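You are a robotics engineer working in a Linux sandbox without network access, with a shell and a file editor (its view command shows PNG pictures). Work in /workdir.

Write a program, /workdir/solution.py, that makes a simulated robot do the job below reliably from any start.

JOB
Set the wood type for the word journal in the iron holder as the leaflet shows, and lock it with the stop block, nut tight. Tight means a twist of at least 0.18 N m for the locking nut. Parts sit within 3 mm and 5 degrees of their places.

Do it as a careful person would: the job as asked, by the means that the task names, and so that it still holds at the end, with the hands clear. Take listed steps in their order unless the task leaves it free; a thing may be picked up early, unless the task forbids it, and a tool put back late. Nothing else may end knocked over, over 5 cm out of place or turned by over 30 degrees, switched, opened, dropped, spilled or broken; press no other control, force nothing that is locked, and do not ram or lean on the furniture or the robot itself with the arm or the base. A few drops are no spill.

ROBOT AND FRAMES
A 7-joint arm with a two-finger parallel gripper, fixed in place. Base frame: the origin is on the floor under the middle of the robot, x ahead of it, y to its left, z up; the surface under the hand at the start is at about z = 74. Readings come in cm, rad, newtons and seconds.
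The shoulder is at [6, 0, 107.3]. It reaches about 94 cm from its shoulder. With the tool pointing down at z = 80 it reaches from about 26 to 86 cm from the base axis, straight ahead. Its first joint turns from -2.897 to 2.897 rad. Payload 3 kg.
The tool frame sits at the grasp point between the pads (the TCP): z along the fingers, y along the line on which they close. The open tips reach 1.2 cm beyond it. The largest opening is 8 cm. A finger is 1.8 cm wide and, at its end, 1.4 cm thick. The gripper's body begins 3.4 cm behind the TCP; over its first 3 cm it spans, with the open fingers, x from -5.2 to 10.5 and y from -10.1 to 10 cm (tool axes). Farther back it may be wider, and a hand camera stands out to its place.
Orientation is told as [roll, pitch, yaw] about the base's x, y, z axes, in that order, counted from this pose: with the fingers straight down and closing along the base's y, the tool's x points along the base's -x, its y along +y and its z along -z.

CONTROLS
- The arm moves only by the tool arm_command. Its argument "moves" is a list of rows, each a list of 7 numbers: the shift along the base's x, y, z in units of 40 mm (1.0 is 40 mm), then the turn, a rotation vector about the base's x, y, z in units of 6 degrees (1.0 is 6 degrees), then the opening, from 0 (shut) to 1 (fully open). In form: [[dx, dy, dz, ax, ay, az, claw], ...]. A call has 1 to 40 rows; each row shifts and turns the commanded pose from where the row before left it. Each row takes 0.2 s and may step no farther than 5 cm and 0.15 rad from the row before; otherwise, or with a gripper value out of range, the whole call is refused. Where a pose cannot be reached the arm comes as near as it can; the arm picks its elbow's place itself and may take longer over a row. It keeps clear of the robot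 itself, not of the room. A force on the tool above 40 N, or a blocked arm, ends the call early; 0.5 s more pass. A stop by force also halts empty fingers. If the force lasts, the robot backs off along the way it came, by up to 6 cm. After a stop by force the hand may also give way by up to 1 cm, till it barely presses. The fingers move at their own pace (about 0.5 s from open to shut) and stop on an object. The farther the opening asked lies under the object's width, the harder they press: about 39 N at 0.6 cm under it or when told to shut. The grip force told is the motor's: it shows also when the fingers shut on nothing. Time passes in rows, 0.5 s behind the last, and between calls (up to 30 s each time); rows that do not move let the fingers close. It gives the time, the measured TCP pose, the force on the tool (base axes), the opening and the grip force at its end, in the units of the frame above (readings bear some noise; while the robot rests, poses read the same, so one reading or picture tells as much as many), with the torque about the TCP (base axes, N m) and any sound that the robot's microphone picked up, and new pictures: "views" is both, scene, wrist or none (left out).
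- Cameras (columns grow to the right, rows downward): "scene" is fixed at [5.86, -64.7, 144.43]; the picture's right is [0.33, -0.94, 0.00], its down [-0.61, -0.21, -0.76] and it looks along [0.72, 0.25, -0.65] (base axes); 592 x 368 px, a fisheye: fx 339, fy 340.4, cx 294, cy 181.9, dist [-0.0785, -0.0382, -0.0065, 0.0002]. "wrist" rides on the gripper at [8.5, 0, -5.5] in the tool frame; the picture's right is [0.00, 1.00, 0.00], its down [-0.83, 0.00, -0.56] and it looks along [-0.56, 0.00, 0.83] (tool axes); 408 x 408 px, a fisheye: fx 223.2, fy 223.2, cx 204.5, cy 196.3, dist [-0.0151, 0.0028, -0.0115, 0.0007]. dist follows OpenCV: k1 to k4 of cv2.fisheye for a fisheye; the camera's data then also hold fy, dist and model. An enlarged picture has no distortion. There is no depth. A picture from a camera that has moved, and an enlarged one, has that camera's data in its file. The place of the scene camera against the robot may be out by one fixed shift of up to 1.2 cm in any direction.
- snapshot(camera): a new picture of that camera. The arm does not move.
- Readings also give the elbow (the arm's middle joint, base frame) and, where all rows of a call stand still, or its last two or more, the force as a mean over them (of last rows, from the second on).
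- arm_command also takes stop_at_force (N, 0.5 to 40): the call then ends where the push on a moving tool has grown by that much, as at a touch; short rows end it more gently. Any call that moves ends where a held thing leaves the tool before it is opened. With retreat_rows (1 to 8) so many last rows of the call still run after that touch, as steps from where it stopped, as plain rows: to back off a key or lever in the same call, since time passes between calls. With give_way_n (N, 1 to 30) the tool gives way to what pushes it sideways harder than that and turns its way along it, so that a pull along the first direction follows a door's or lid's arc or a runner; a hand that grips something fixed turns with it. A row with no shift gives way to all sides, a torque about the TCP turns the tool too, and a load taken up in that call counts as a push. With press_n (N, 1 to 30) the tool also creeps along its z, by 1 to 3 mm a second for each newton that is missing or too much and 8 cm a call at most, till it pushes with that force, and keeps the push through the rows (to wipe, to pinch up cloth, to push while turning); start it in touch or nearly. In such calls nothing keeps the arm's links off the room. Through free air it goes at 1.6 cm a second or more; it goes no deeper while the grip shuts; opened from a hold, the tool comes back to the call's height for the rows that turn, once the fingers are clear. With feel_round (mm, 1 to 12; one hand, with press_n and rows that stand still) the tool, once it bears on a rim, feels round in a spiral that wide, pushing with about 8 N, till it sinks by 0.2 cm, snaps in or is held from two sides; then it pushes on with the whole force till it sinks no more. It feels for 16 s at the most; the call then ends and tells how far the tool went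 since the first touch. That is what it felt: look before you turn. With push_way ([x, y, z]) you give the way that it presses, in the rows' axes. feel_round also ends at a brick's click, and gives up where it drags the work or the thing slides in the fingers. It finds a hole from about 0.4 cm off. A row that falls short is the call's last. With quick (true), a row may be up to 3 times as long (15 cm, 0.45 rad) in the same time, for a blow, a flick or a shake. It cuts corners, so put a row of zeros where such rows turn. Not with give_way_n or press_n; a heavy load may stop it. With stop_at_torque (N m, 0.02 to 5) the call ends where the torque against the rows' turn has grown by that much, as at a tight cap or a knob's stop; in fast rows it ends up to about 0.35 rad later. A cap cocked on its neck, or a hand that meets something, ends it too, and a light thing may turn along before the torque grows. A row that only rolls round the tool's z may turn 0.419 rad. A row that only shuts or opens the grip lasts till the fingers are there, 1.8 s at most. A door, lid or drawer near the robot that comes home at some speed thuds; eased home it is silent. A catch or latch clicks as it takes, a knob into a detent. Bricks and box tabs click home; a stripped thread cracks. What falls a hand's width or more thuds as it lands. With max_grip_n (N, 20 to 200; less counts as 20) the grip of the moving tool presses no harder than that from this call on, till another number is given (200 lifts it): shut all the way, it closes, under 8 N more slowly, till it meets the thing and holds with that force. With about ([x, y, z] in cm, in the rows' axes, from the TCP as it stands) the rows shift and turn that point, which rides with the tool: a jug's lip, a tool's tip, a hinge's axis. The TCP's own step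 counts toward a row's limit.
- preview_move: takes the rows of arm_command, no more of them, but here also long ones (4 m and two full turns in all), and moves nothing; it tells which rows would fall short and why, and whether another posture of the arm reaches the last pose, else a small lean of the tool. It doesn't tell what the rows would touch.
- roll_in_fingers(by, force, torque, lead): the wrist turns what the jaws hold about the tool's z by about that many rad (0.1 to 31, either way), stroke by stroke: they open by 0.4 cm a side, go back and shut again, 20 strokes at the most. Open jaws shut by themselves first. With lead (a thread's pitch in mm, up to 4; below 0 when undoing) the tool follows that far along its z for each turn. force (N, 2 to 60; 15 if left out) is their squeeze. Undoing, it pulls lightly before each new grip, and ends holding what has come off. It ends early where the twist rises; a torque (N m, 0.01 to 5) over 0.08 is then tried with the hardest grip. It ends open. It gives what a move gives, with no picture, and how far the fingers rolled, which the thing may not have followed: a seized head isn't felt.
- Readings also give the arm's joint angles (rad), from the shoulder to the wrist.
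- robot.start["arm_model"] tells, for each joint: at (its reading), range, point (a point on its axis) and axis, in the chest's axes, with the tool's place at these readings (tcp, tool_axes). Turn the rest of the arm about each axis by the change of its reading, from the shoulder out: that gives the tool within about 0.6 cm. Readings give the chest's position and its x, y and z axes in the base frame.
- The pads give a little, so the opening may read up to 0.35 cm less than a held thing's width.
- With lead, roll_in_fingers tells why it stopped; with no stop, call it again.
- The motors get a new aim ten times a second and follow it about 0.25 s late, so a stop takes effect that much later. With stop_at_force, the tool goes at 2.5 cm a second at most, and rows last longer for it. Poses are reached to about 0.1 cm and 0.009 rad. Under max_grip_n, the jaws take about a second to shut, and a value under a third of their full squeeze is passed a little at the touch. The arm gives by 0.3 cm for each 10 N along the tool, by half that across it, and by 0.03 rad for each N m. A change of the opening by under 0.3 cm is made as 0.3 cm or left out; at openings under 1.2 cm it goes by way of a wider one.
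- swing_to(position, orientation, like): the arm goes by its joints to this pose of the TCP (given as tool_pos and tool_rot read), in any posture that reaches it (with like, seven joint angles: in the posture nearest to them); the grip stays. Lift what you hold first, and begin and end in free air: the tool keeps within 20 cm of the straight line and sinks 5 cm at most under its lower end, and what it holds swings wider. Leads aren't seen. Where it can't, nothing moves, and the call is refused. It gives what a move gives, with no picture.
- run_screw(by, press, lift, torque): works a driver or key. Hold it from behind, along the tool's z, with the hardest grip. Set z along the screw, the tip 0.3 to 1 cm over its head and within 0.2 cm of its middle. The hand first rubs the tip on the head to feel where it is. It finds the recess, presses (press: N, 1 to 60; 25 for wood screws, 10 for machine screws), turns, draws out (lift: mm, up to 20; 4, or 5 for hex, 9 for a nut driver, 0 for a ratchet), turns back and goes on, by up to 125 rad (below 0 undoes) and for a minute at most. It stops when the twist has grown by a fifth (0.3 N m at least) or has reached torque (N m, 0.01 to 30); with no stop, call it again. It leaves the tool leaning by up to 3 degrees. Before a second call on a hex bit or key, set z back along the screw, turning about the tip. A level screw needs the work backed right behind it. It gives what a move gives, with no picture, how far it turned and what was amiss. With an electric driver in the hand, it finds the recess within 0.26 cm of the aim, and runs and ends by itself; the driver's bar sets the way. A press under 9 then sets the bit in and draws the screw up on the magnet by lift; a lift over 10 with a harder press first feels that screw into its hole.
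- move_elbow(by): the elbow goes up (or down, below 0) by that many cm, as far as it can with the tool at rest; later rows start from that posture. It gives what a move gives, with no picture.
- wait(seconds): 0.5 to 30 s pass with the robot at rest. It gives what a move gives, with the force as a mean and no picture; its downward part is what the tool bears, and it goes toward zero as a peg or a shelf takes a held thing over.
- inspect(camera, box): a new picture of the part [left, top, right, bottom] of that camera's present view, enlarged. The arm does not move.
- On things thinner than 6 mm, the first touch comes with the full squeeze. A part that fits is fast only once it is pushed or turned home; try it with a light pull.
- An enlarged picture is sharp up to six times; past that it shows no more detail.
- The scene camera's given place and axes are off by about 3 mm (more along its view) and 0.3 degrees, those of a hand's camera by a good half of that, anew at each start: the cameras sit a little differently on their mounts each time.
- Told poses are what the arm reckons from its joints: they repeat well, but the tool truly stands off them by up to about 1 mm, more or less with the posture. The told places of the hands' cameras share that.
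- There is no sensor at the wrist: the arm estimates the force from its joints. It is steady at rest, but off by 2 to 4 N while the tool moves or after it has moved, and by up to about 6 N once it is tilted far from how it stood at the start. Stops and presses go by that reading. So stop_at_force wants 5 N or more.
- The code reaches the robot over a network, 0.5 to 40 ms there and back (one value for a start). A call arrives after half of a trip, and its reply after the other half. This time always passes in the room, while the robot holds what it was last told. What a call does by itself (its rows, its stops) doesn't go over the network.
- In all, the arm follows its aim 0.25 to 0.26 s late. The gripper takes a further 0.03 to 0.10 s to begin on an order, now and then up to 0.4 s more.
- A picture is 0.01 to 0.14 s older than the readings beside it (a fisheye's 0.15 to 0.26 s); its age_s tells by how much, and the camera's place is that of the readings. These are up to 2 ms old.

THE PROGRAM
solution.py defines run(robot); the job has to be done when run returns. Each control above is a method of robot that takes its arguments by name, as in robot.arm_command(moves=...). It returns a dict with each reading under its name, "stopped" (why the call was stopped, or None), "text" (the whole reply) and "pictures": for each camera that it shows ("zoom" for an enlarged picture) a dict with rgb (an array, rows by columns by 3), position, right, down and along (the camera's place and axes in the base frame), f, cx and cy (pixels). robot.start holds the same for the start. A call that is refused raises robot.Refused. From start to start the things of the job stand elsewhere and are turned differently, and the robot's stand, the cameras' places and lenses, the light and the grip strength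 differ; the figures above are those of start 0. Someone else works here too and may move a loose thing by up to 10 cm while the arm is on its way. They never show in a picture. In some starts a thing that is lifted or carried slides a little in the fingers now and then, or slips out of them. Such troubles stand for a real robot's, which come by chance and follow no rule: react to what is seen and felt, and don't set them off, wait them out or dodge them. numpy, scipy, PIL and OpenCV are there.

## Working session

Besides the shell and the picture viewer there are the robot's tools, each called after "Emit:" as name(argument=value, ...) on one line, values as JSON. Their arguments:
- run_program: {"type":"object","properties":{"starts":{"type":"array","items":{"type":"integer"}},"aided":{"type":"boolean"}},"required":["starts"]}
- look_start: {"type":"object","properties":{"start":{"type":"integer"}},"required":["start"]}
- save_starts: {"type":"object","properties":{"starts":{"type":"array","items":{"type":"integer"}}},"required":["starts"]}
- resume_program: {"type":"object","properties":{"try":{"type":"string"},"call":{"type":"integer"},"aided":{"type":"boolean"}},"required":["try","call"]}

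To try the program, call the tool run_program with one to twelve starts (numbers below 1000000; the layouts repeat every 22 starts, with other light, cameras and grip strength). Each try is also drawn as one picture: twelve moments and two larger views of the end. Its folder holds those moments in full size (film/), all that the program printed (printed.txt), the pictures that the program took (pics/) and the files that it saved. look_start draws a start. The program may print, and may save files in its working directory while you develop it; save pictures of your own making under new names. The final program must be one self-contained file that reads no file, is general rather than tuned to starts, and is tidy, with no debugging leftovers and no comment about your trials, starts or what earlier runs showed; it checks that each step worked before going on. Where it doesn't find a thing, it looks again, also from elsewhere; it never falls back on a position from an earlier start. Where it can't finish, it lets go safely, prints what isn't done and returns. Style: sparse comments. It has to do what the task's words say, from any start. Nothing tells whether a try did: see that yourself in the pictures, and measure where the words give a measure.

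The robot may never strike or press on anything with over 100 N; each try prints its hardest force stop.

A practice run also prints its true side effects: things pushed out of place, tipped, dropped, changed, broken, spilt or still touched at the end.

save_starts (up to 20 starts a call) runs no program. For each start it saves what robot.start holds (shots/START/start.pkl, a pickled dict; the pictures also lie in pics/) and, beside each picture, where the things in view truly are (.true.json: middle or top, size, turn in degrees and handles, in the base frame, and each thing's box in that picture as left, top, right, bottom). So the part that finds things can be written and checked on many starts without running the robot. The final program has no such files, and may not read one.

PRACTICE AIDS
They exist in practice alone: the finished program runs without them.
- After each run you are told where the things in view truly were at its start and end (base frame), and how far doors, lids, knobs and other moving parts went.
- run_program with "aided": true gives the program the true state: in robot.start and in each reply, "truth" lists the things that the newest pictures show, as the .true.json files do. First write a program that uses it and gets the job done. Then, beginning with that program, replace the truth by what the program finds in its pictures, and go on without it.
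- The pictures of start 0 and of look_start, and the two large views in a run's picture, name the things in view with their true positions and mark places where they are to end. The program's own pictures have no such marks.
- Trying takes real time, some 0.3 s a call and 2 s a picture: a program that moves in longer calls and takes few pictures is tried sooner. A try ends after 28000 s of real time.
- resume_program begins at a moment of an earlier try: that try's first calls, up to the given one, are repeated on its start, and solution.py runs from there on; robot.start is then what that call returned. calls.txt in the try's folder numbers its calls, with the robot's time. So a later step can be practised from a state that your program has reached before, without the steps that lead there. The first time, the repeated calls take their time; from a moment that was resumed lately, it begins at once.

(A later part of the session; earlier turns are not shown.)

View /tmp/m_wrist.png

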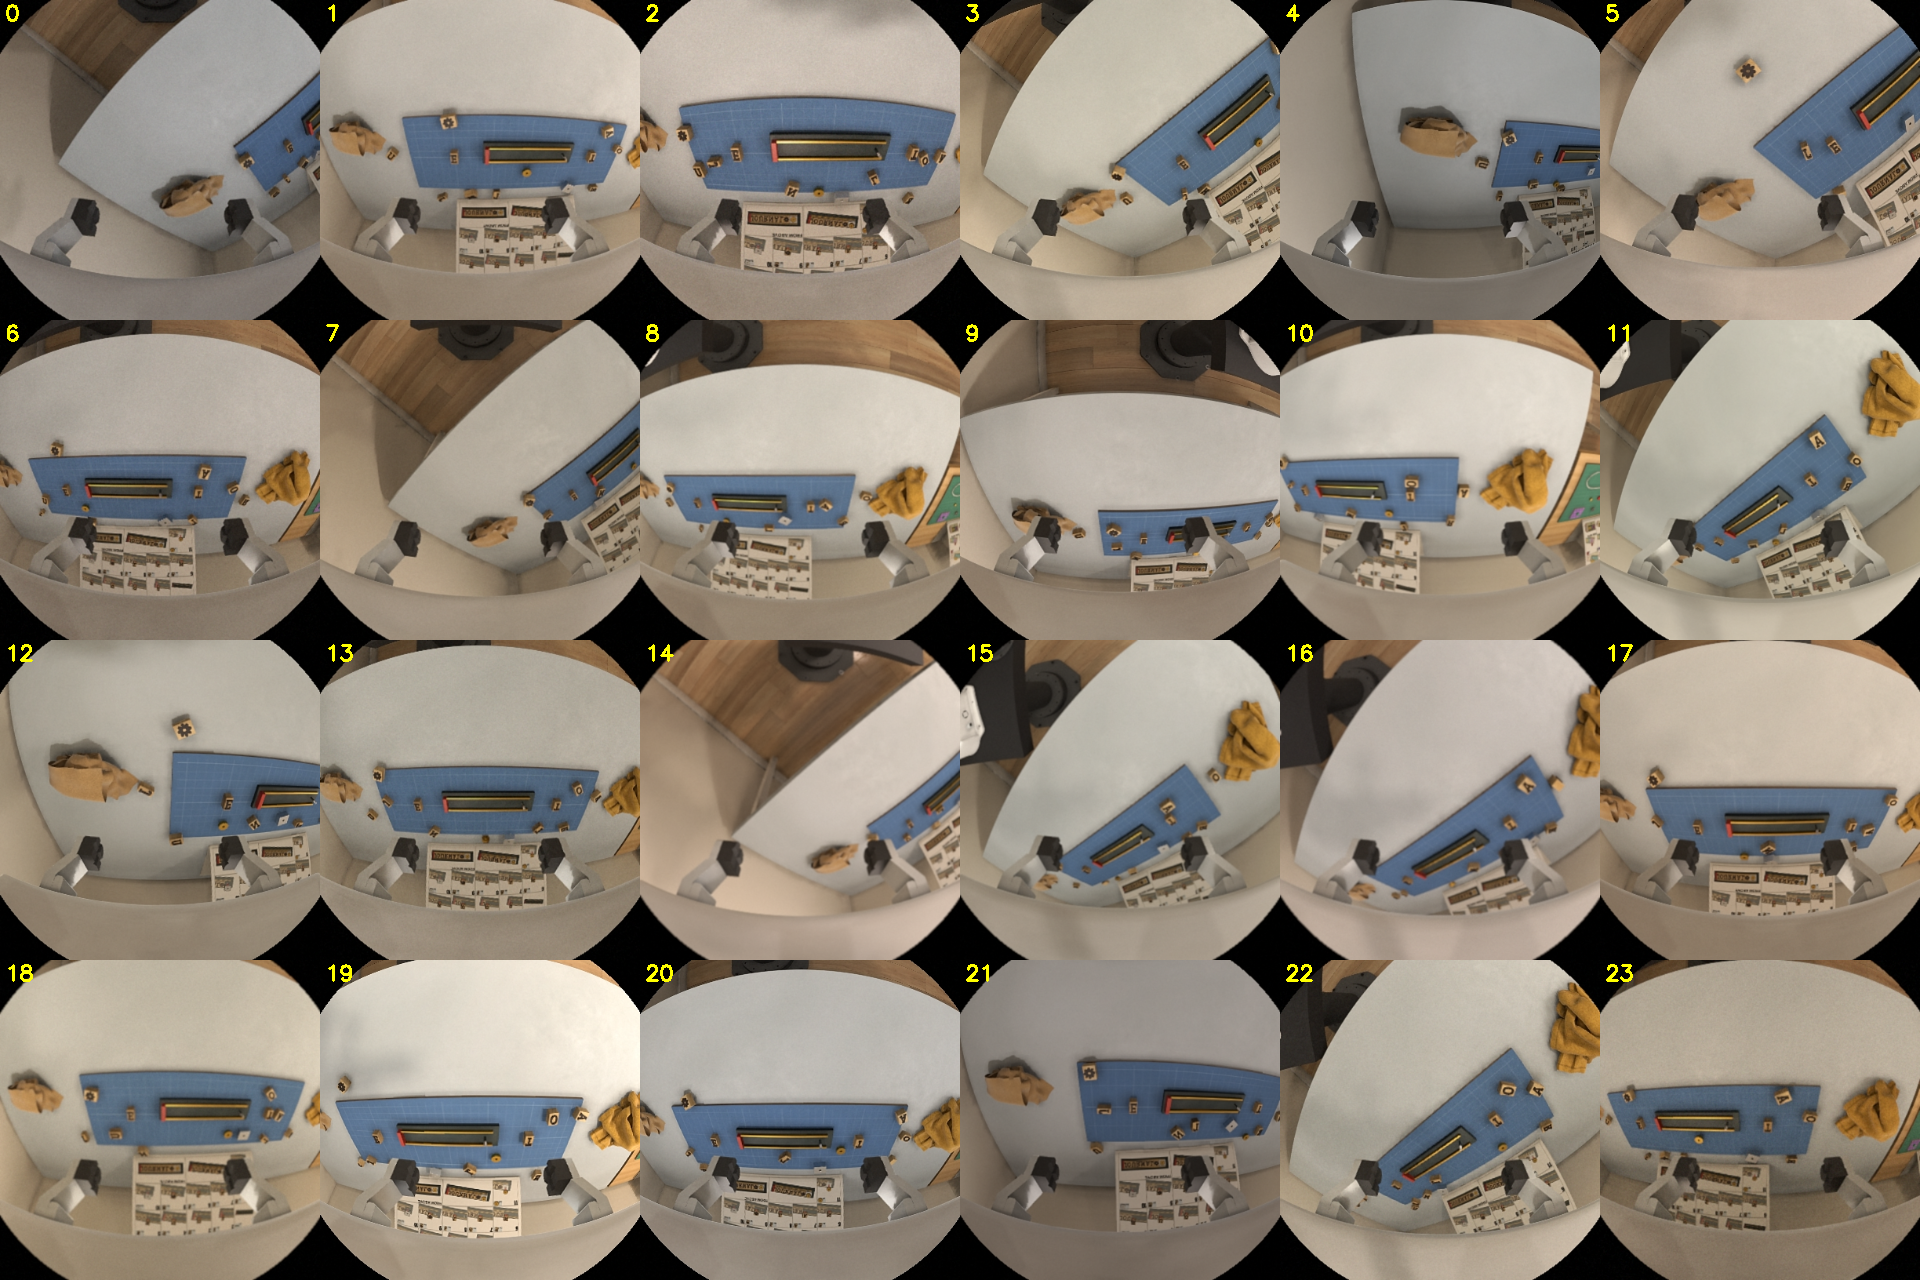

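View /tmp/m_scene.png

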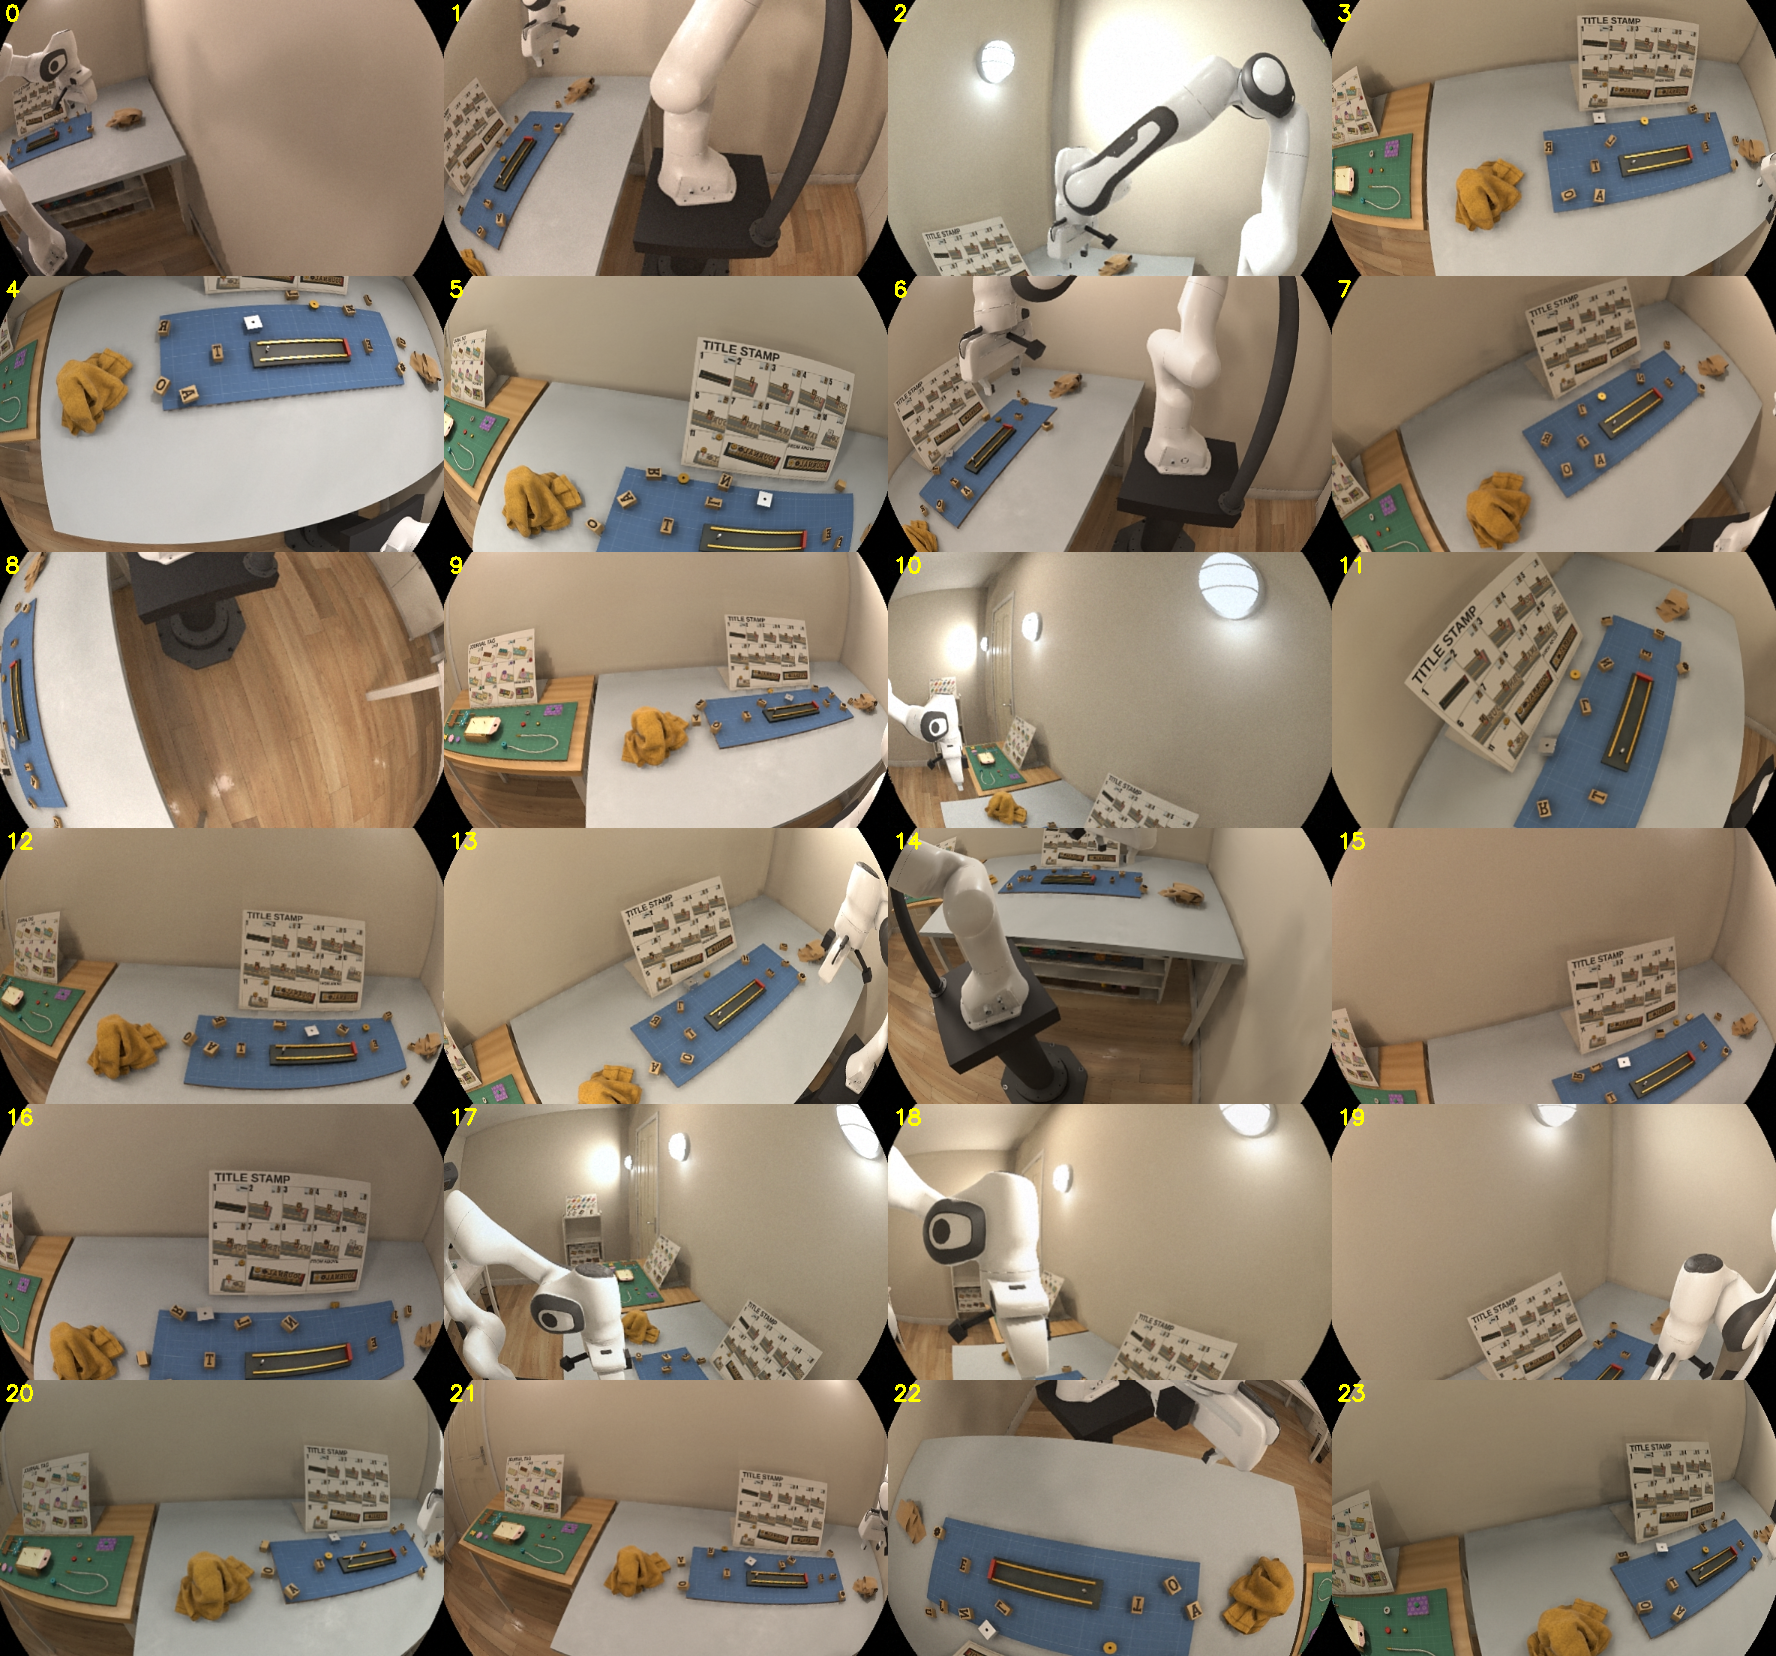

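```bash
cd /workdir; cat > /tmp/lay.py <<'E'
import pickle, json, numpy as np
for s in range(24):
    d=pickle.load(open(f'shots/{s}/start.pkl','rb'))
    th={}
    for c in ('scene','wrist'):
        for t in json.load(open(f'shots/{s}/pics/000_{c}.true.json'))['things']: th[t['name']]=t
    h=th.get('iron type holder')
    print('==',s,d['tool_pos'],'holder',h and (h['centre'],h['yaw']), [n for n in th if 'block' not in n])
    o=''
    for n,t in th.items():
        if 'block' in n or 'nut' in n:
            c=t['centre']; r=np.hypot(c[0]-6,c[1])
            o+=f" {n.replace('letter ','').replace(' block','')}({c[0]:.0f},{c[1]:.0f},{c[2]} r{r:.0f}{' T'+str(t['tilt']) if t['tilt'] else ''})"
    print(o)
E
python3 /tmp/lay.py
```

```text
== 0 [48.51, 1.97, 103.75] holder None ['locking nut', 'brown muslin']
 j(72,42,76.1 r78) o(24,66,76.1 r69) u(79,41,75.2 r84) r(34,81,76.1 r86) n(66,47,76.1 r76) a(23,74,76.1 r76) l(56,50,76.1 r71) flower(65,24,76.1 r63) stop(62,53,75.9 r77) locking nut(41,69,75.6 r78)
== 1 [46.0, -9.75, 107.5] holder ([62.5, 3.5, 77.0], -90.0) ['locking nut', 'iron type holder', 'blue project board']
 j(80,-22,75.2 r78) o(61,35,76.1 r65) u(63,-35,75.2 r67) r(78,32,75.2 r79) n(78,-13,75.7 r73 T23) a(55,27,76.1 r56) l(78,-5,75.2 r73) flower(53,-17,76.1 r50) stop(76,19,75.9 r72) locking nut(69,3,75.6 r63) e(64,-16,76.1 r60)
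== 2 [52.36, -2.93, 99.89] holder ([62.5, 3.5, 77.0], -90.0) ['locking nut', 'iron type holder', 'blue project board', 'type leaflet']
 j(66,-23,76.1 r64) o(65,28,76.1 r66) u(69,-28,76.1 r69) r(81,31,75.2 r81) n(74,-5,76.1 r68) a(65,34,76.1 r68) l(71,15,76.1 r66) flower(58,-29,76.1 r60) stop(78,8,75.5 r72 T18) locking nut(75,1,75.6 r69) e(64,-16,76.1 r60) t(64,24,76.1 r62)
== 3 [39.6, 24.8, 103.99] holder ([41.7, 53.7, 77.0], -45.0) ['locking nut', 'iron type holder', 'blue project board']
 j(68,44,76.1 r76) o(17,70,76.1 r71) u(70,26,75.2 r70) r(25,82,76.1 r84) n(68,50,75.2 r79) a(22,63,76.1 r65) l(37,69,76.1 r76) flower(60,24,75.8 r59 T19) stop(42,76,75.0 r84) locking nut(50,64,75.6 r77) e(57,40,76.1 r65)
== 4 [44.12, -21.76, 109.48] holder None ['locking nut', 'brown muslin']
 j(81,-1,75.2 r75) o(58,61,76.1 r80) u(66,-10,75.2 r61) r(72,60,76.1 r89) n(75,10,76.1 r70) a(55,55,76.1 r74) l(80,27,75.2 r78) flower(57,-3,76.1 r51) stop(70,40,75.9 r75) locking nut(76,22,75.6 r73)
== 5 [50.66, 21.14, 99.94] holder ([45.3, 50.2, 77.0], -45.0) ['locking nut', 'brown muslin', 'iron type holder', 'blue project board']
 j(62,31,76.1 r63) o(18,73,75.6 r74 T18) u(76,43,75.2 r82 T90) r(36,78,76.1 r83) n(48,67,76.1 r79) a(28,75,76.1 r78) l(43,64,76.1 r74) flower(46,19,75.2 r44) stop(53,57,75.9 r74) locking nut(41,73,75.6 r81) e(60,37,76.1 r65)
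== 6 [39.9, 27.61, 108.19] holder ([62.5, 18.5, 77.0], -90.0) ['locking nut', 'iron type holder', 'blue project board']
 j(77,-20,75.2 r73) o(62,49,76.1 r74) u(68,-12,76.1 r63) r(68,55,75.2 r83) n(79,3,75.3 r73 T90) a(56,39,76.1 r64) l(76,38,76.1 r79) flower(50,-1,75.2 r44) stop(76,29,75.9 r76) locking nut(71,3,75.6 r65) t(64,38,76.1 r69)
== 7 [37.88, 2.95, 109.0] holder None ['locking nut']
 j(72,26,76.1 r71) o(26,65,76.1 r68) u(85,31,75.2 r85) r(34,72,76.1 r77) n(62,45,76.1 r72) a(30,56,76.1 r61) l(46,63,76.1 r75) flower(65,18,76.1 r62) stop(69,47,75.8 r79 T21) locking nut(52,58,75.6 r74)
== 8 [32.84, 45.3, 109.71] holder None ['locking nut']
 j(80,2,75.2 r74) o(60,66,75.2 r86) u(66,-8,75.2 r60) r(71,60,76.1 r89) n(78,11,75.2 r73) a(63,53,76.1 r78) l(75,34,76.1 r77) flower(57,-2,76.1 r51) stop(70,40,75.9 r75) locking nut(72,18,75.6 r68)
== 9 [27.16, -33.46, 101.06] holder None []
 j(68,-35,76.1 r71) o(60,26,76.1 r60) u(62,-46,75.2 r73) r(72,27,75.9 r72 T24) n(75,-28,76.1 r74) a(66,30,75.2 r67) l(69,4,76.1 r64) flower(59,-35,76.1 r64) stop(70,-9,75.9 r64) e(64,-26,76.1 r63)
== 10 [40.26, 27.05, 107.06] holder None ['locking nut', 'yellow t-shirt']
 j(61,-29,76.1 r62) o(59,19,76.1 r56) u(74,-34,76.1 r75) r(74,30,76.1 r75) n(73,-4,76.1 r67) a(63,33,75.2 r66) l(79,14,75.2 r74) flower(52,-28,75.9 r54 T22) stop(78,-23,75.6 r75 T14) locking nut(72,10,75.6 r66) t(64,18,76.1 r60)
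== 11 [24.83, 41.3, 106.31] holder ([55.9, 39.6, 77.0], -45.0) ['locking nut', 'iron type holder', 'yellow t-shirt']
 j(86,30,75.8 r86 T22) o(36,66,76.1 r72) u(76,17,76.1 r72) r(44,65,76.1 r76) n(72,39,76.1 r76) a(31,54,76.1 r60) l(62,49,76.1 r75) flower(63,16,75.7 r59 T16) stop(56,60,75.7 r78 T21) locking nut(72,47,74.7 r81) t(42,54,76.1 r65)
== 12 [49.36, -6.9, 100.56] holder None ['locking nut', 'brown muslin']
 j(61,-10,75.2 r56) o(66,62,75.8 r86 T25) u(76,-3,76.1 r70) r(73,55,76.1 r87) n(71,18,76.1 r67) a(63,56,76.1 r80) l(73,38,76.1 r77) flower(48,-3,75.2 r42) stop(70,29,75.9 r70) locking nut(71,9,75.6 r66) e(64,8,76.1 r58)
== 13 [42.61, 16.05, 108.23] holder ([62.5, 18.5, 77.0], -90.0) ['locking nut', 'iron type holder', 'blue project board']
 j(62,-12,76.1 r57) o(58,44,76.1 r68) u(69,-21,75.2 r66) r(73,44,76.1 r80) n(74,2,76.1 r68) a(61,53,75.7 r76 T15) l(73,35,76.1 r75) flower(53,-12,76.1 r49) stop(78,26,75.4 r77 T16) locking nut(78,18,75.2 r74 T90) e(64,-2,76.1 r58) t(64,38,76.1 r69)
== 14 [36.98, -9.47, 108.55] holder None ['locking nut']
 j(77,24,76.1 r75) o(36,61,76.1 r68) u(75,32,76.1 r76) r(45,69,76.1 r79) n(70,46,75.8 r79 T20) a(28,58,76.1 r62) l(61,42,76.1 r69) flower(74,16,75.8 r70 T20) stop(57,54,75.9 r75) locking nut(52,57,75.6 r73)
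== 15 [10.06, 46.82, 106.82] holder None ['locking nut', 'yellow t-shirt']
 j(77,40,74.7 r82 T90) o(21,72,75.2 r74) u(82,25,75.2 r80) r(39,73,76.1 r80) n(64,52,75.8 r78 T23) a(30,60,76.1 r64) l(44,69,76.1 r79) flower(63,22,76.1 r61) stop(48,62,75.9 r75) locking nut(72,46,74.7 r81) t(35,62,76.1 r68)
== 16 [12.34, 48.24, 99.16] holder ([45.3, 50.2, 77.0], -45.0) ['locking nut', 'iron type holder', 'blue project board', 'yellow t-shirt']
 j(72,34,76.1 r75) o(21,75,75.2 r76 T90) u(79,28,75.2 r78) r(35,79,76.1 r84) n(51,58,76.1 r74) a(21,66,76.1 r68) l(44,67,76.1 r77) flower(52,24,75.2 r52) stop(39,74,75.9 r81) locking nut(64,52,75.1 r78 T48) t(32,65,76.1 r70)
== 17 [41.37, -5.81, 100.49] holder ([62.5, -1.5, 77.0], -90.0) ['locking nut', 'iron type holder', 'blue project board']
 j(62,-34,76.1 r66) o(55,30,76.1 r57) u(76,-32,76.1 r77) r(73,23,76.1 r71) n(71,-4,76.1 r65) a(66,26,76.1 r65) l(78,20,75.2 r75) flower(49,-30,75.2 r53) stop(78,-2,75.6 r72 T16) locking nut(75,-10,75.6 r70) e(64,-22,76.1 r61) t(64,18,76.1 r60)
== 18 [46.44, -13.83, 108.09] holder ([62.5, -1.5, 77.0], -90.0) ['locking nut', 'iron type holder', 'blue project board']
 j(73,-38,75.2 r77) o(57,17,76.1 r53) u(70,-27,76.1 r70) r(72,33,75.7 r74 T19) n(78,-19,75.7 r75 T16) a(64,23,76.1 r62) l(74,21,76.1 r71) flower(58,-31,76.1 r60) stop(71,12,75.9 r66) locking nut(71,6,75.6 r65) e(64,-22,76.1 r61)
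== 19 [43.06, 26.82, 101.8] holder ([62.5, 18.5, 77.0], -90.0) ['locking nut', 'iron type holder', 'blue project board']
 j(74,-9,76.1 r69) o(57,43,76.1 r67) u(77,-16,75.7 r73 T19) r(81,45,75.2 r87) n(76,-1,76.1 r70) a(56,51,76.1 r72) l(75,24,76.1 r73) flower(48,-8,75.2 r42) stop(78,13,75.5 r73 T16) locking nut(70,31,75.6 r71) t(64,38,76.1 r69) e(64,-2,76.1 r58)
== 20 [45.16, 17.74, 103.63] holder ([67.5, 13.5, 77.0], -90.0) ['locking nut', 'iron type holder', 'blue project board']
 j(75,-19,76.1 r71) o(68,50,75.2 r80) u(83,-16,75.7 r78 T20) r(79,48,75.1 r88 T90) n(80,-9,76.1 r75) a(60,44,76.1 r70) l(74,13,76.1 r70) flower(56,-12,75.7 r51 T19) stop(79,24,75.9 r77) locking nut(72,29,75.6 r72) t(68,34,76.1 r71) e(68,-6,76.1 r63)
== 21 [49.3, -4.6, 106.79] holder ([62.5, 18.5, 77.0], -90.0) ['locking nut', 'iron type holder', 'brown muslin', 'blue project board']
 j(64,-9,76.1 r59) o(57,53,75.7 r73 T20) u(79,-12,75.6 r74 T13) r(73,45,76.1 r81) n(72,12,76.1 r67) a(68,55,75.2 r83) l(70,16,76.1 r66) flower(54,-11,76.1 r50) stop(70,29,75.9 r70) locking nut(76,39,75.6 r80) e(64,-2,76.1 r58)
== 22 [16.91, 51.88, 103.08] holder ([45.3, 50.2, 77.0], -45.0) ['locking nut', 'iron type holder', 'blue project board', 'yellow t-shirt']
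 j(72,42,76.1 r78) o(24,66,76.1 r69) u(79,41,75.2 r84) r(34,81,76.1 r86) n(66,47,76.1 r76) a(23,74,76.1 r76) l(56,50,76.1 r71) flower(65,24,76.1 r63) stop(62,53,75.9 r77) locking nut(41,69,75.6 r78) t(32,65,76.1 r70)
== 23 [43.52, 21.42, 106.86] holder ([62.5, 3.5, 77.0], -90.0) ['locking nut', 'iron type holder', 'blue project board']
 j(80,-22,75.2 r78) o(61,35,76.1 r65) u(63,-35,75.2 r67) r(78,32,75.2 r79) n(78,-13,75.7 r73 T23) a(55,27,76.1 r56) l(78,-5,75.2 r73) flower(53,-17,76.1 r50) stop(76,19,75.9 r72) locking nut(69,3,75.6 r63) t(64,24,76.1 r62)
```

```bash
cd /workdir; cat > solution.py <<'E'
import numpy as np, cv2
def run(robot):
    boxes=[[270,80,500,270],[275,85,390,175],[380,95,500,185],[275,140,390,225],[380,150,500,230],[275,195,390,262],[380,195,500,268],[320,310,480,368]]
    for i,b in enumerate(boxes):
        r=robot.inspect(camera='scene',box=b)
        p=r['pictures']['zoom']
        print(i,r['text'],{k:(v if k!='rgb' else v.shape) for k,v in p.items()})
E
```

```text
(no output)
```

Emit:
run_program(starts=[16], aided=true)

```text
start 16: the program ran to its end; ended at 0 s after 8 calls; force stops 0; side effects: none; picture: runs/004_start16/film.png
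truly, at the start (base frame, cm): letter j block middle [72.5, 33.6, 76.1], turned -67.0 degrees; letter o block middle [20.7, 74.9, 75.2], turned -173.0 degrees; letter u block middle [79.0, 28.5, 75.2], turned -62.0 degrees; letter r block middle [34.6, 78.9, 76.1], turned -164.0 degrees; letter n block middle [50.8, 58.5, 76.1], turned 175.0 degrees; letter a block middle [20.8, 65.9, 76.1], turned 150.0 degrees; letter l block middle [43.6, 66.8, 76.1], turned -110.0 degrees; flower block middle [52.1, 24.2, 75.2], turned 136.0 degrees; stop block middle [38.9, 74.2, 75.9], turned -34.0 degrees; locking nut middle [63.9, 52.5, 75.1], turned 151.0 degrees; letter t block middle [31.8, 65.1, 76.1], turned -45.0 degrees; iron type holder middle [45.3, 50.2, 77.0], turned -45.0 degrees; blue project board middle [46.7, 51.6, 74.4], turned -45.0 degrees; yellow t-shirt middle [6.6, 84.3, 77.2], its own corners (two of the hem, then the upper outer ends) [[1.4, 78.4, 74.1], [5.8, 84.1, 74.1], [17.1, 80.8, 74.1], [-2.7, 85.9, 74.1]], the middle of its top edge [14.1, 88.7, 74.5], 20% lying open
truly, at the end (base frame, cm): letter j block middle [72.5, 33.6, 76.1], turned -67.0 degrees; letter o block middle [20.7, 74.9, 75.2], turned -173.0 degrees; letter u block middle [79.0, 28.5, 75.2], turned -62.0 degrees; letter r block middle [34.6, 78.9, 76.1], turned -164.0 degrees; letter n block middle [50.8, 58.5, 76.1], turned 175.0 degrees; letter a block middle [20.8, 65.9, 76.1], turned 150.0 degrees; letter l block middle [43.6, 66.8, 76.1], turned -110.0 degrees; flower block middle [52.1, 24.2, 75.2], turned 136.0 degrees; stop block middle [38.9, 74.2, 75.9], turned -34.0 degrees; locking nut middle [63.9, 52.5, 75.1], turned 151.0 degrees; letter t block middle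 [31.8, 65.1, 76.1], turned -45.0 degrees; iron type holder middle [45.3, 50.2, 77.0], turned -45.0 degrees; blue project board middle [46.7, 51.6, 74.4], turned -45.0 degrees; yellow t-shirt middle [6.6, 84.3, 77.2], its own corners (two of the hem, then the upper outer ends) [[1.4, 78.4, 74.1], [5.8, 84.1, 74.1], [17.1, 80.8, 74.1], [-2.7, 85.9, 74.1]], the middle of its top edge [14.1, 88.7, 74.5], 20% lying open
0 2.05 times; it has an f, cx and cy of its own {'position': array([ 22.6 ,  50.63, 128.37]), 'right': array([ 0.7219, -0.692 ,  0.    ]), 'down': array([-0.479 , -0.4998, -0.7216]), 'along': array([ 0.4994,  0.521 , -0.6923]), 'f': 696.3, 'cx': 51.1, 'cy': 315.5, 'age_s': 0.212, 'rgb': (592, 592, 3)}
1 4.82 times; it has an f, cx and cy of its own {'position': array([ 22.6 ,  50.63, 128.37]), 'right': array([ 0.7219, -0.692 ,  0.    ]), 'down': array([-0.479 , -0.4998, -0.7216]), 'along': array([ 0.4994,  0.521 , -0.6923]), 'f': 1633.9, 'cx': 94.7, 'cy': 561.9, 'age_s': 0.188, 'rgb': (592, 592, 3)}
2 3.47 times; it has an f, cx and cy of its own {'position': array([ 22.6 ,  50.63, 128.37]), 'right': array([ 0.7219, -0.692 ,  0.    ]), 'down': array([-0.479 , -0.4998, -0.7216]), 'along': array([ 0.4994,  0.521 , -0.6923]), 'f': 1176.8, 'cx': -306.7, 'cy': 478.0, 'age_s': 0.208, 'rgb': (592, 592, 3)}
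3 4.97 times; it has an f, cx and cy of its own {'position': array([ 22.6 ,  50.63, 128.37]), 'right': array([ 0.7219, -0.692 ,  0.    ]), 'down': array([-0.479 , -0.4998, -0.7216]), 'along': array([ 0.4994,  0.521 , -0.6923]), 'f': 1683.7, 'cx': 94.6, 'cy': 292.8, 'age_s': 0.218, 'rgb': (592, 592, 3)}
4 3.64 times; it has an f, cx and cy of its own {'position': array([ 22.6 ,  50.63, 128.37]), 'right': array([ 0.7219, -0.692 ,  0.    ]), 'down': array([-0.479 , -0.4998, -0.7216]), 'along': array([ 0.4994,  0.521 , -0.6923]), 'f': 1233.8, 'cx': -322.1, 'cy': 259.4, 'age_s': 0.205, 'rgb': (592, 592, 3)}
5 4.87 times; it has an f, cx and cy of its own {'position': array([ 22.6 ,  50.63, 128.37]), 'right': array([ 0.7219, -0.692 ,  0.    ]), 'down': array([-0.479 , -0.4998, -0.7216]), 'along': array([ 0.4994,  0.521 , -0.6923]), 'f': 1652.2, 'cx': 95.0, 'cy': 57.8, 'age_s': 0.215, 'rgb': (592, 592, 3)}
6 3.48 times; it has an f, cx and cy of its own {'position': array([ 22.6 ,  50.63, 128.37]), 'right': array([ 0.7219, -0.692 ,  0.    ]), 'down': array([-0.479 , -0.4998, -0.7216]), 'along': array([ 0.4994,  0.521 , -0.6923]), 'f': 1179.9, 'cx': -308.0, 'cy': 85.0, 'age_s': 0.202, 'rgb': (592, 592, 3)}
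7 2.47 times; it has an f, cx and cy of its own {'position': array([ 22.6 ,  50.63, 128.37]), 'right': array([ 0.7219, -0.692 ,  0.    ]), 'down': array([-0.479 , -0.4998, -0.7216]), 'along': array([ 0.4994,  0.521 , -0.6923]), 'f': 838.7, 'cx': -68.8, 'cy': -201.8, 'age_s': 0.188, 'rgb': (592, 592, 3)}
```

```bash
cd /workdir; ls -R runs/004_start16; cat runs/004_start16/calls.txt; python3 -c "
import cv2,glob,numpy as np
f=sorted(glob.glob('runs/004_start16/pics/*zoom*.png'));print(f)
im=[cv2.imread(x) for x in f]
cv2.imwrite('/tmp/a.png',np.vstack([np.hstack(im[1:3]),np.hstack(im[3:5])]))
cv2.imwrite('/tmp/b.png',np.vstack([np.hstack(im[5:7]),np.hstack([im[0],im[7]])]))
"
```

```text
runs/004_start16:
calls.txt
film
film.png
pics
printed.txt
solution.py

runs/004_start16/film:
00_0s.png
01_0s.png
02_0s.png
03_0s.png
04_0s.png
05_0s.png
06_0s.png
07_0s.png
08_0s.png
09_0s.png
10_0s.png
11_0s.png

runs/004_start16/pics:
000_scene.json
000_scene.png
000_wrist.json
000_wrist.png
001_zoom.json
001_zoom.png
002_zoom.json
002_zoom.png
003_zoom.json
003_zoom.png
004_zoom.json
004_zoom.png
005_zoom.json
005_zoom.png
006_zoom.json
006_zoom.png
007_zoom.json
007_zoom.png
008_zoom.json
008_zoom.png
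1 0.0 s inspect
2 0.0 s inspect
3 0.1 s inspect
4 0.1 s inspect
5 0.1 s inspect
6 0.1 s inspect
7 0.1 s inspect
8 0.1 s inspect
['runs/004_start16/pics/001_zoom.png', 'runs/004_start16/pics/002_zoom.png', 'runs/004_start16/pics/003_zoom.png', 'runs/004_start16/pics/004_zoom.png', 'runs/004_start16/pics/005_zoom.png', 'runs/004_start16/pics/006_zoom.png', 'runs/004_start16/pics/007_zoom.png', 'runs/004_start16/pics/008_zoom.png']
```

View /tmp/a.png

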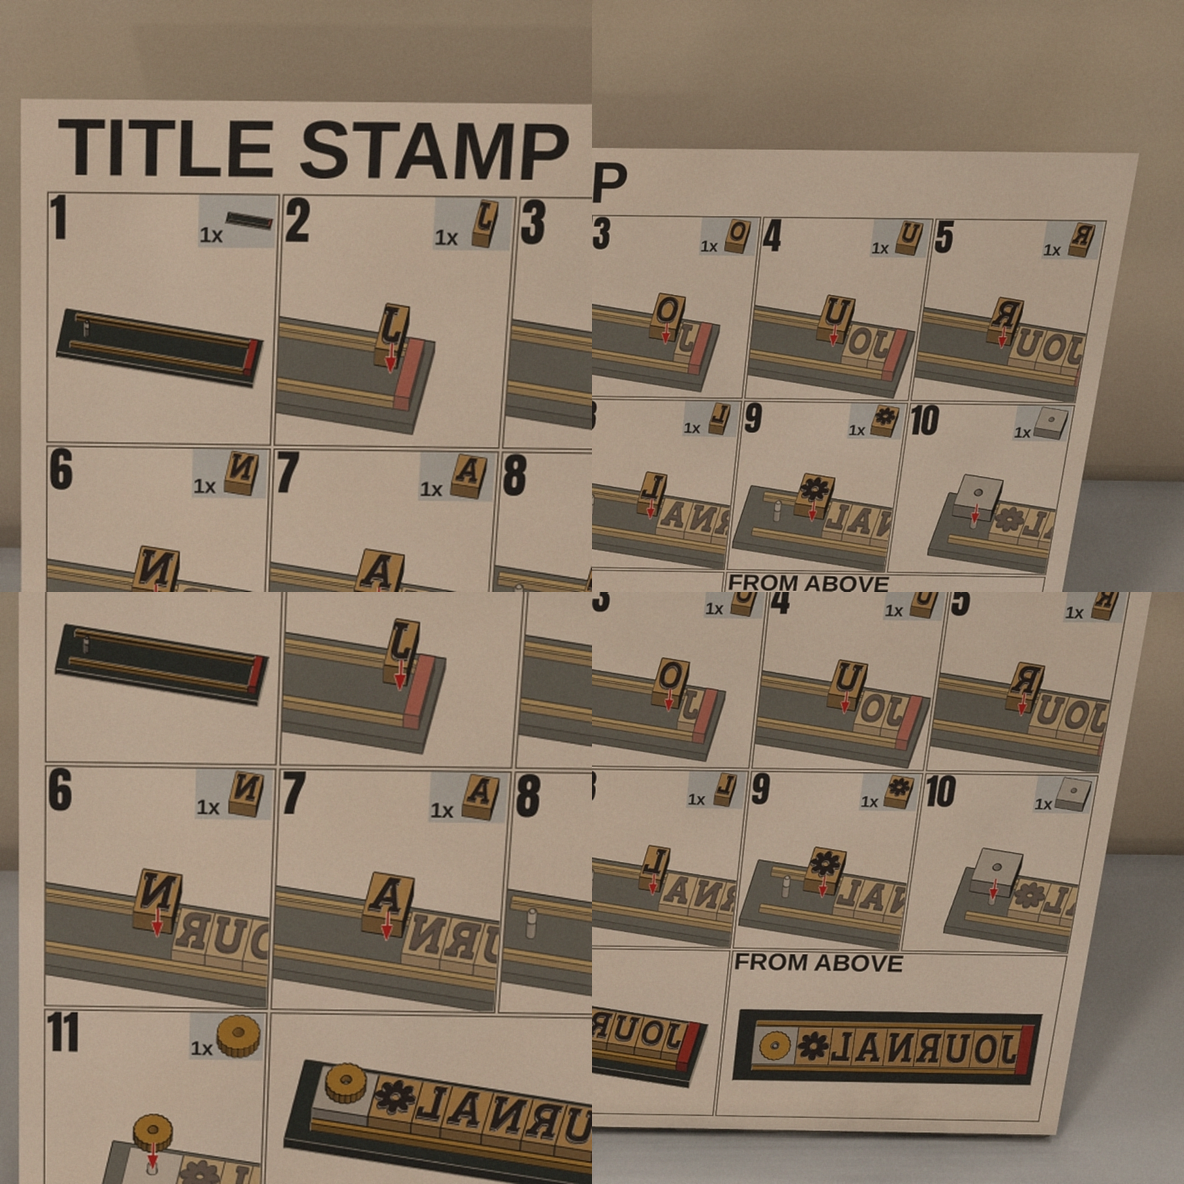

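View /tmp/b.png

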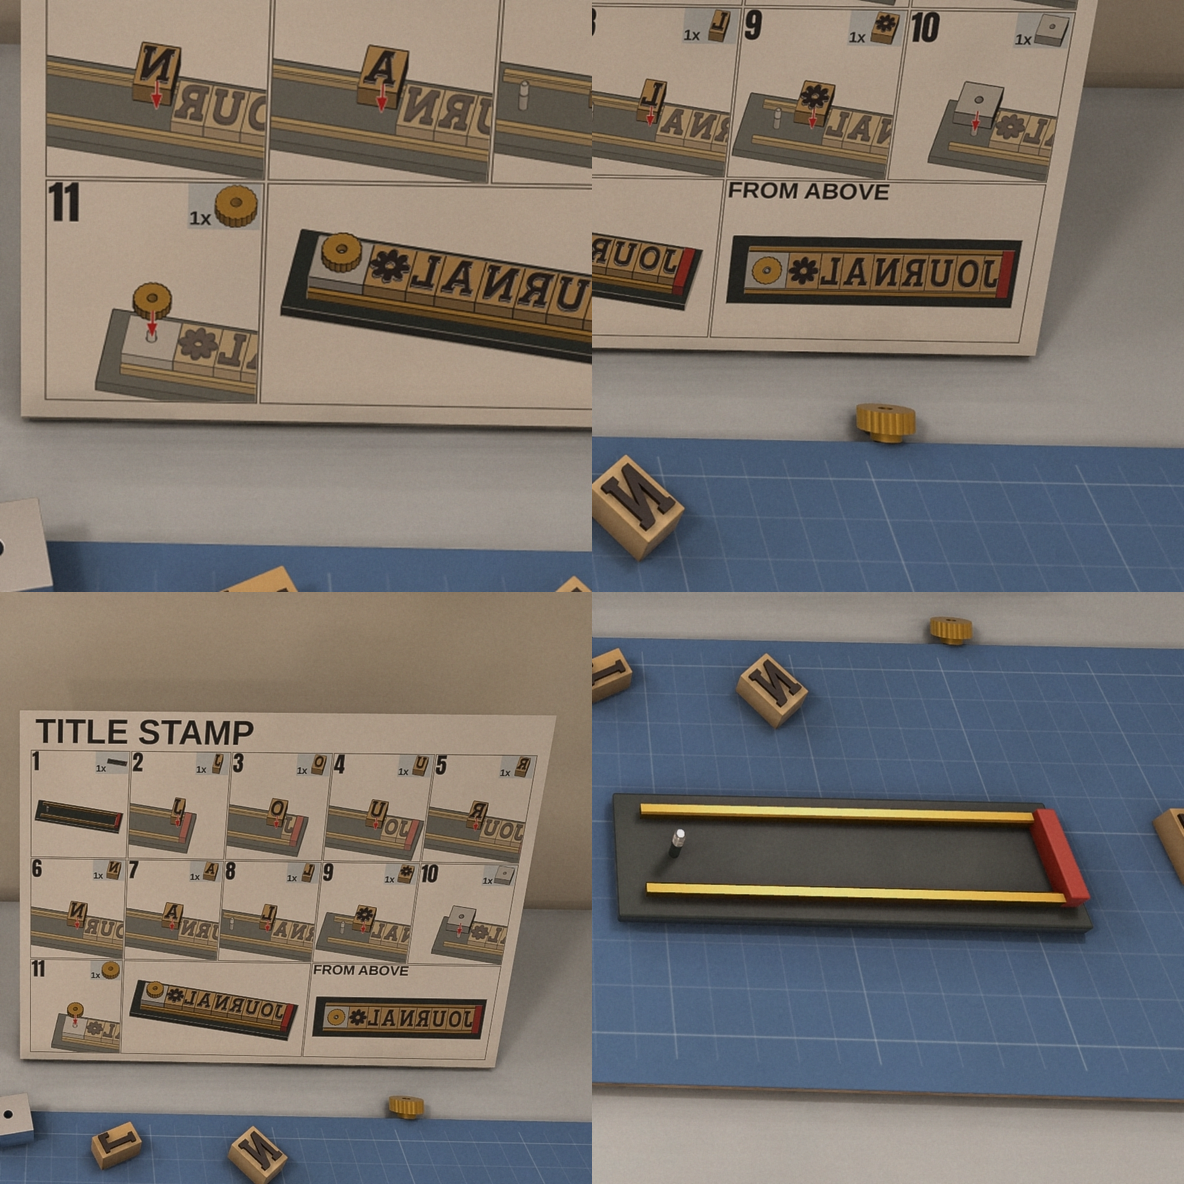

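View /workdir/runs/004_start16/film.png

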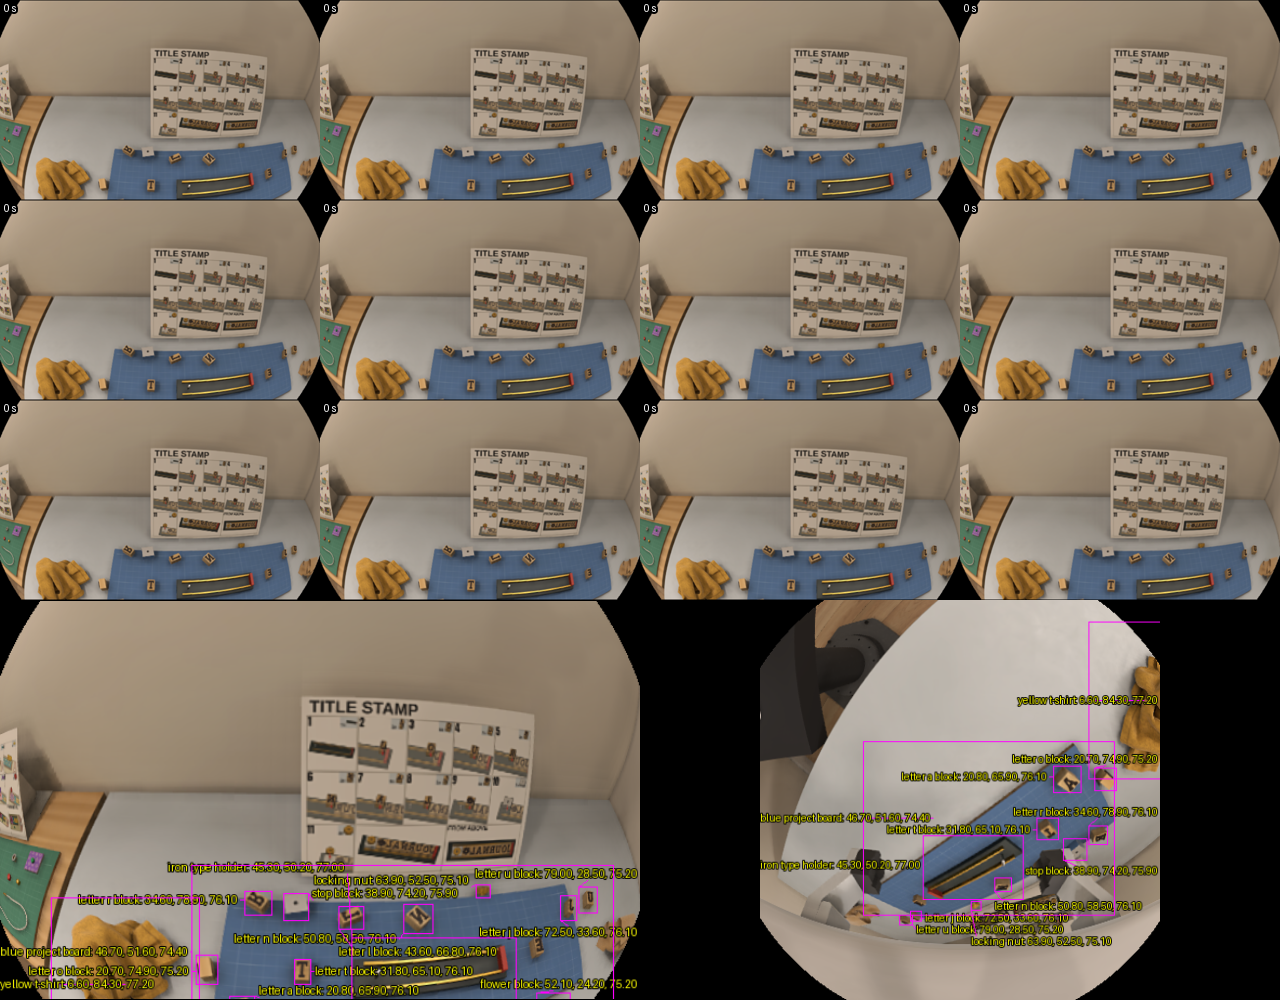

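```bash
mkdir -p /workdir/dev; cd /workdir; cat > dev/base0.py <<'E'
import numpy as np, cv2, pickle, time, os
from scipy.spatial.transform import Rotation as Rot
DOWN=np.diag([-1.,1.,-1.])
def rot(v): return Rot.from_rotvec(v).as_matrix()
def rz(a): return rot([0,0,a])
def pose_of(r): return np.array(r['tool_pos'],float), Rot.from_euler('xyz',r['tool_rot']).as_matrix()@DOWN
CAM_P=np.array([8.5,0,-5.5]); CAM_R=np.array([[0,1,0],[-.8266,0,-.5627],[-.5627,0,.8266]]).T
class Arm:
    def __init__(s,robot):
        s.robot=robot; s.r=robot.start; s.claw=1.0; s.log=[]
    @property
    def p(s): return pose_of(s.r)[0]
    @property
    def R(s): return pose_of(s.r)[1]
    def go(s,p,R=None,claw=None,step=4.0,**k):
        p0,R0=pose_of(s.r); R=R0 if R is None else R
        if claw is not None: s.claw=claw
        d=np.array(p)-p0; w=Rot.from_matrix(R@R0.T).as_rotvec()
        n=int(max(1,np.ceil(np.linalg.norm(d)/step),np.ceil(np.linalg.norm(w)/.14)))
        row=[*(d/n/4),*(np.degrees(w)/n/6),s.claw]
        while n>0:
            s.r=s.robot.arm_command(moves=[row]*min(n,40),**k); n-=40
        print('go',np.round(p,2),'err',np.round(s.p-p,2),np.round(np.degrees(Rot.from_matrix(s.R@R.T).as_rotvec()),2),s.r['stopped'],s.r['force'],s.r['t'])
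        return s.r
    def px(s,X):
        p,R=pose_of(s.r); c=(R@CAM_R).T@(np.array(X)-p-R@CAM_P)
        r=np.hypot(c[0],c[1]); th=np.arctan2(r,c[2])
        td=th*(1-.0151*th**2+.0028*th**4-.0115*th**6+.0007*th**8)
        return np.array([204.5,196.3])+223.2*td*c[:2]/max(r,1e-9), np.linalg.norm(c)
    def zoom(s,X,size,tag=''):
        u,d=s.px(X); h=min(max(223.2*size/2/d,20),190)
        box=[int(max(0,u[0]-h)),int(max(0,u[1]-h)),int(min(408,u[0]+h)),int(min(408,u[1]+h))]
        r=s.robot.inspect(camera='wrist',box=box)
        z=dict(r['pictures']['zoom']); z['tag']=tag; z['pose']=pose_of(s.r); z['truth']=r.get('truth'); z['box']=box
        s.log.append(z); return z
    def look(s,X,d,yaw,lean):
        R=rz(yaw)@rot([0,lean,0])@DOWN
        c=np.array(X)-d*(R@CAM_R)[:,2]
        return s.go(c-R@CAM_P,R)
    def save(s): pickle.dump(s.log,open('log.pkl','wb'))
E
cat dev/base0.py > solution.py; cat >> solution.py <<'E'
def run(robot):
    print(os.getcwd(), os.cpu_count(), list(robot.start.keys()))
    t=time.time()
    a=Arm(robot)
    H=np.array([62.5,3.5,76])
    a.look(H,35,0,0.597); print(a.r['text']); print(time.time()-t)
    r=robot.snapshot(camera='wrist'); print(r.keys(), r['text']); print(time.time()-t)
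    a.zoom(H,30,'holder')
    print(time.time()-t)
    for yaw,lean in ((0,.3),(1.57,.3),(-1.57,.3),(0,-0.1)):
        for y in (-11,10):
            a.look(H+[0,y,0],20,yaw,lean)
            a.zoom(H+[0,y,0.5],9,'end')
    print(time.time()-t)
    a.go([55,0,100],DOWN)
    robot.snapshot(camera='scene')
    a.save()
E
```

```text
(no output)
```

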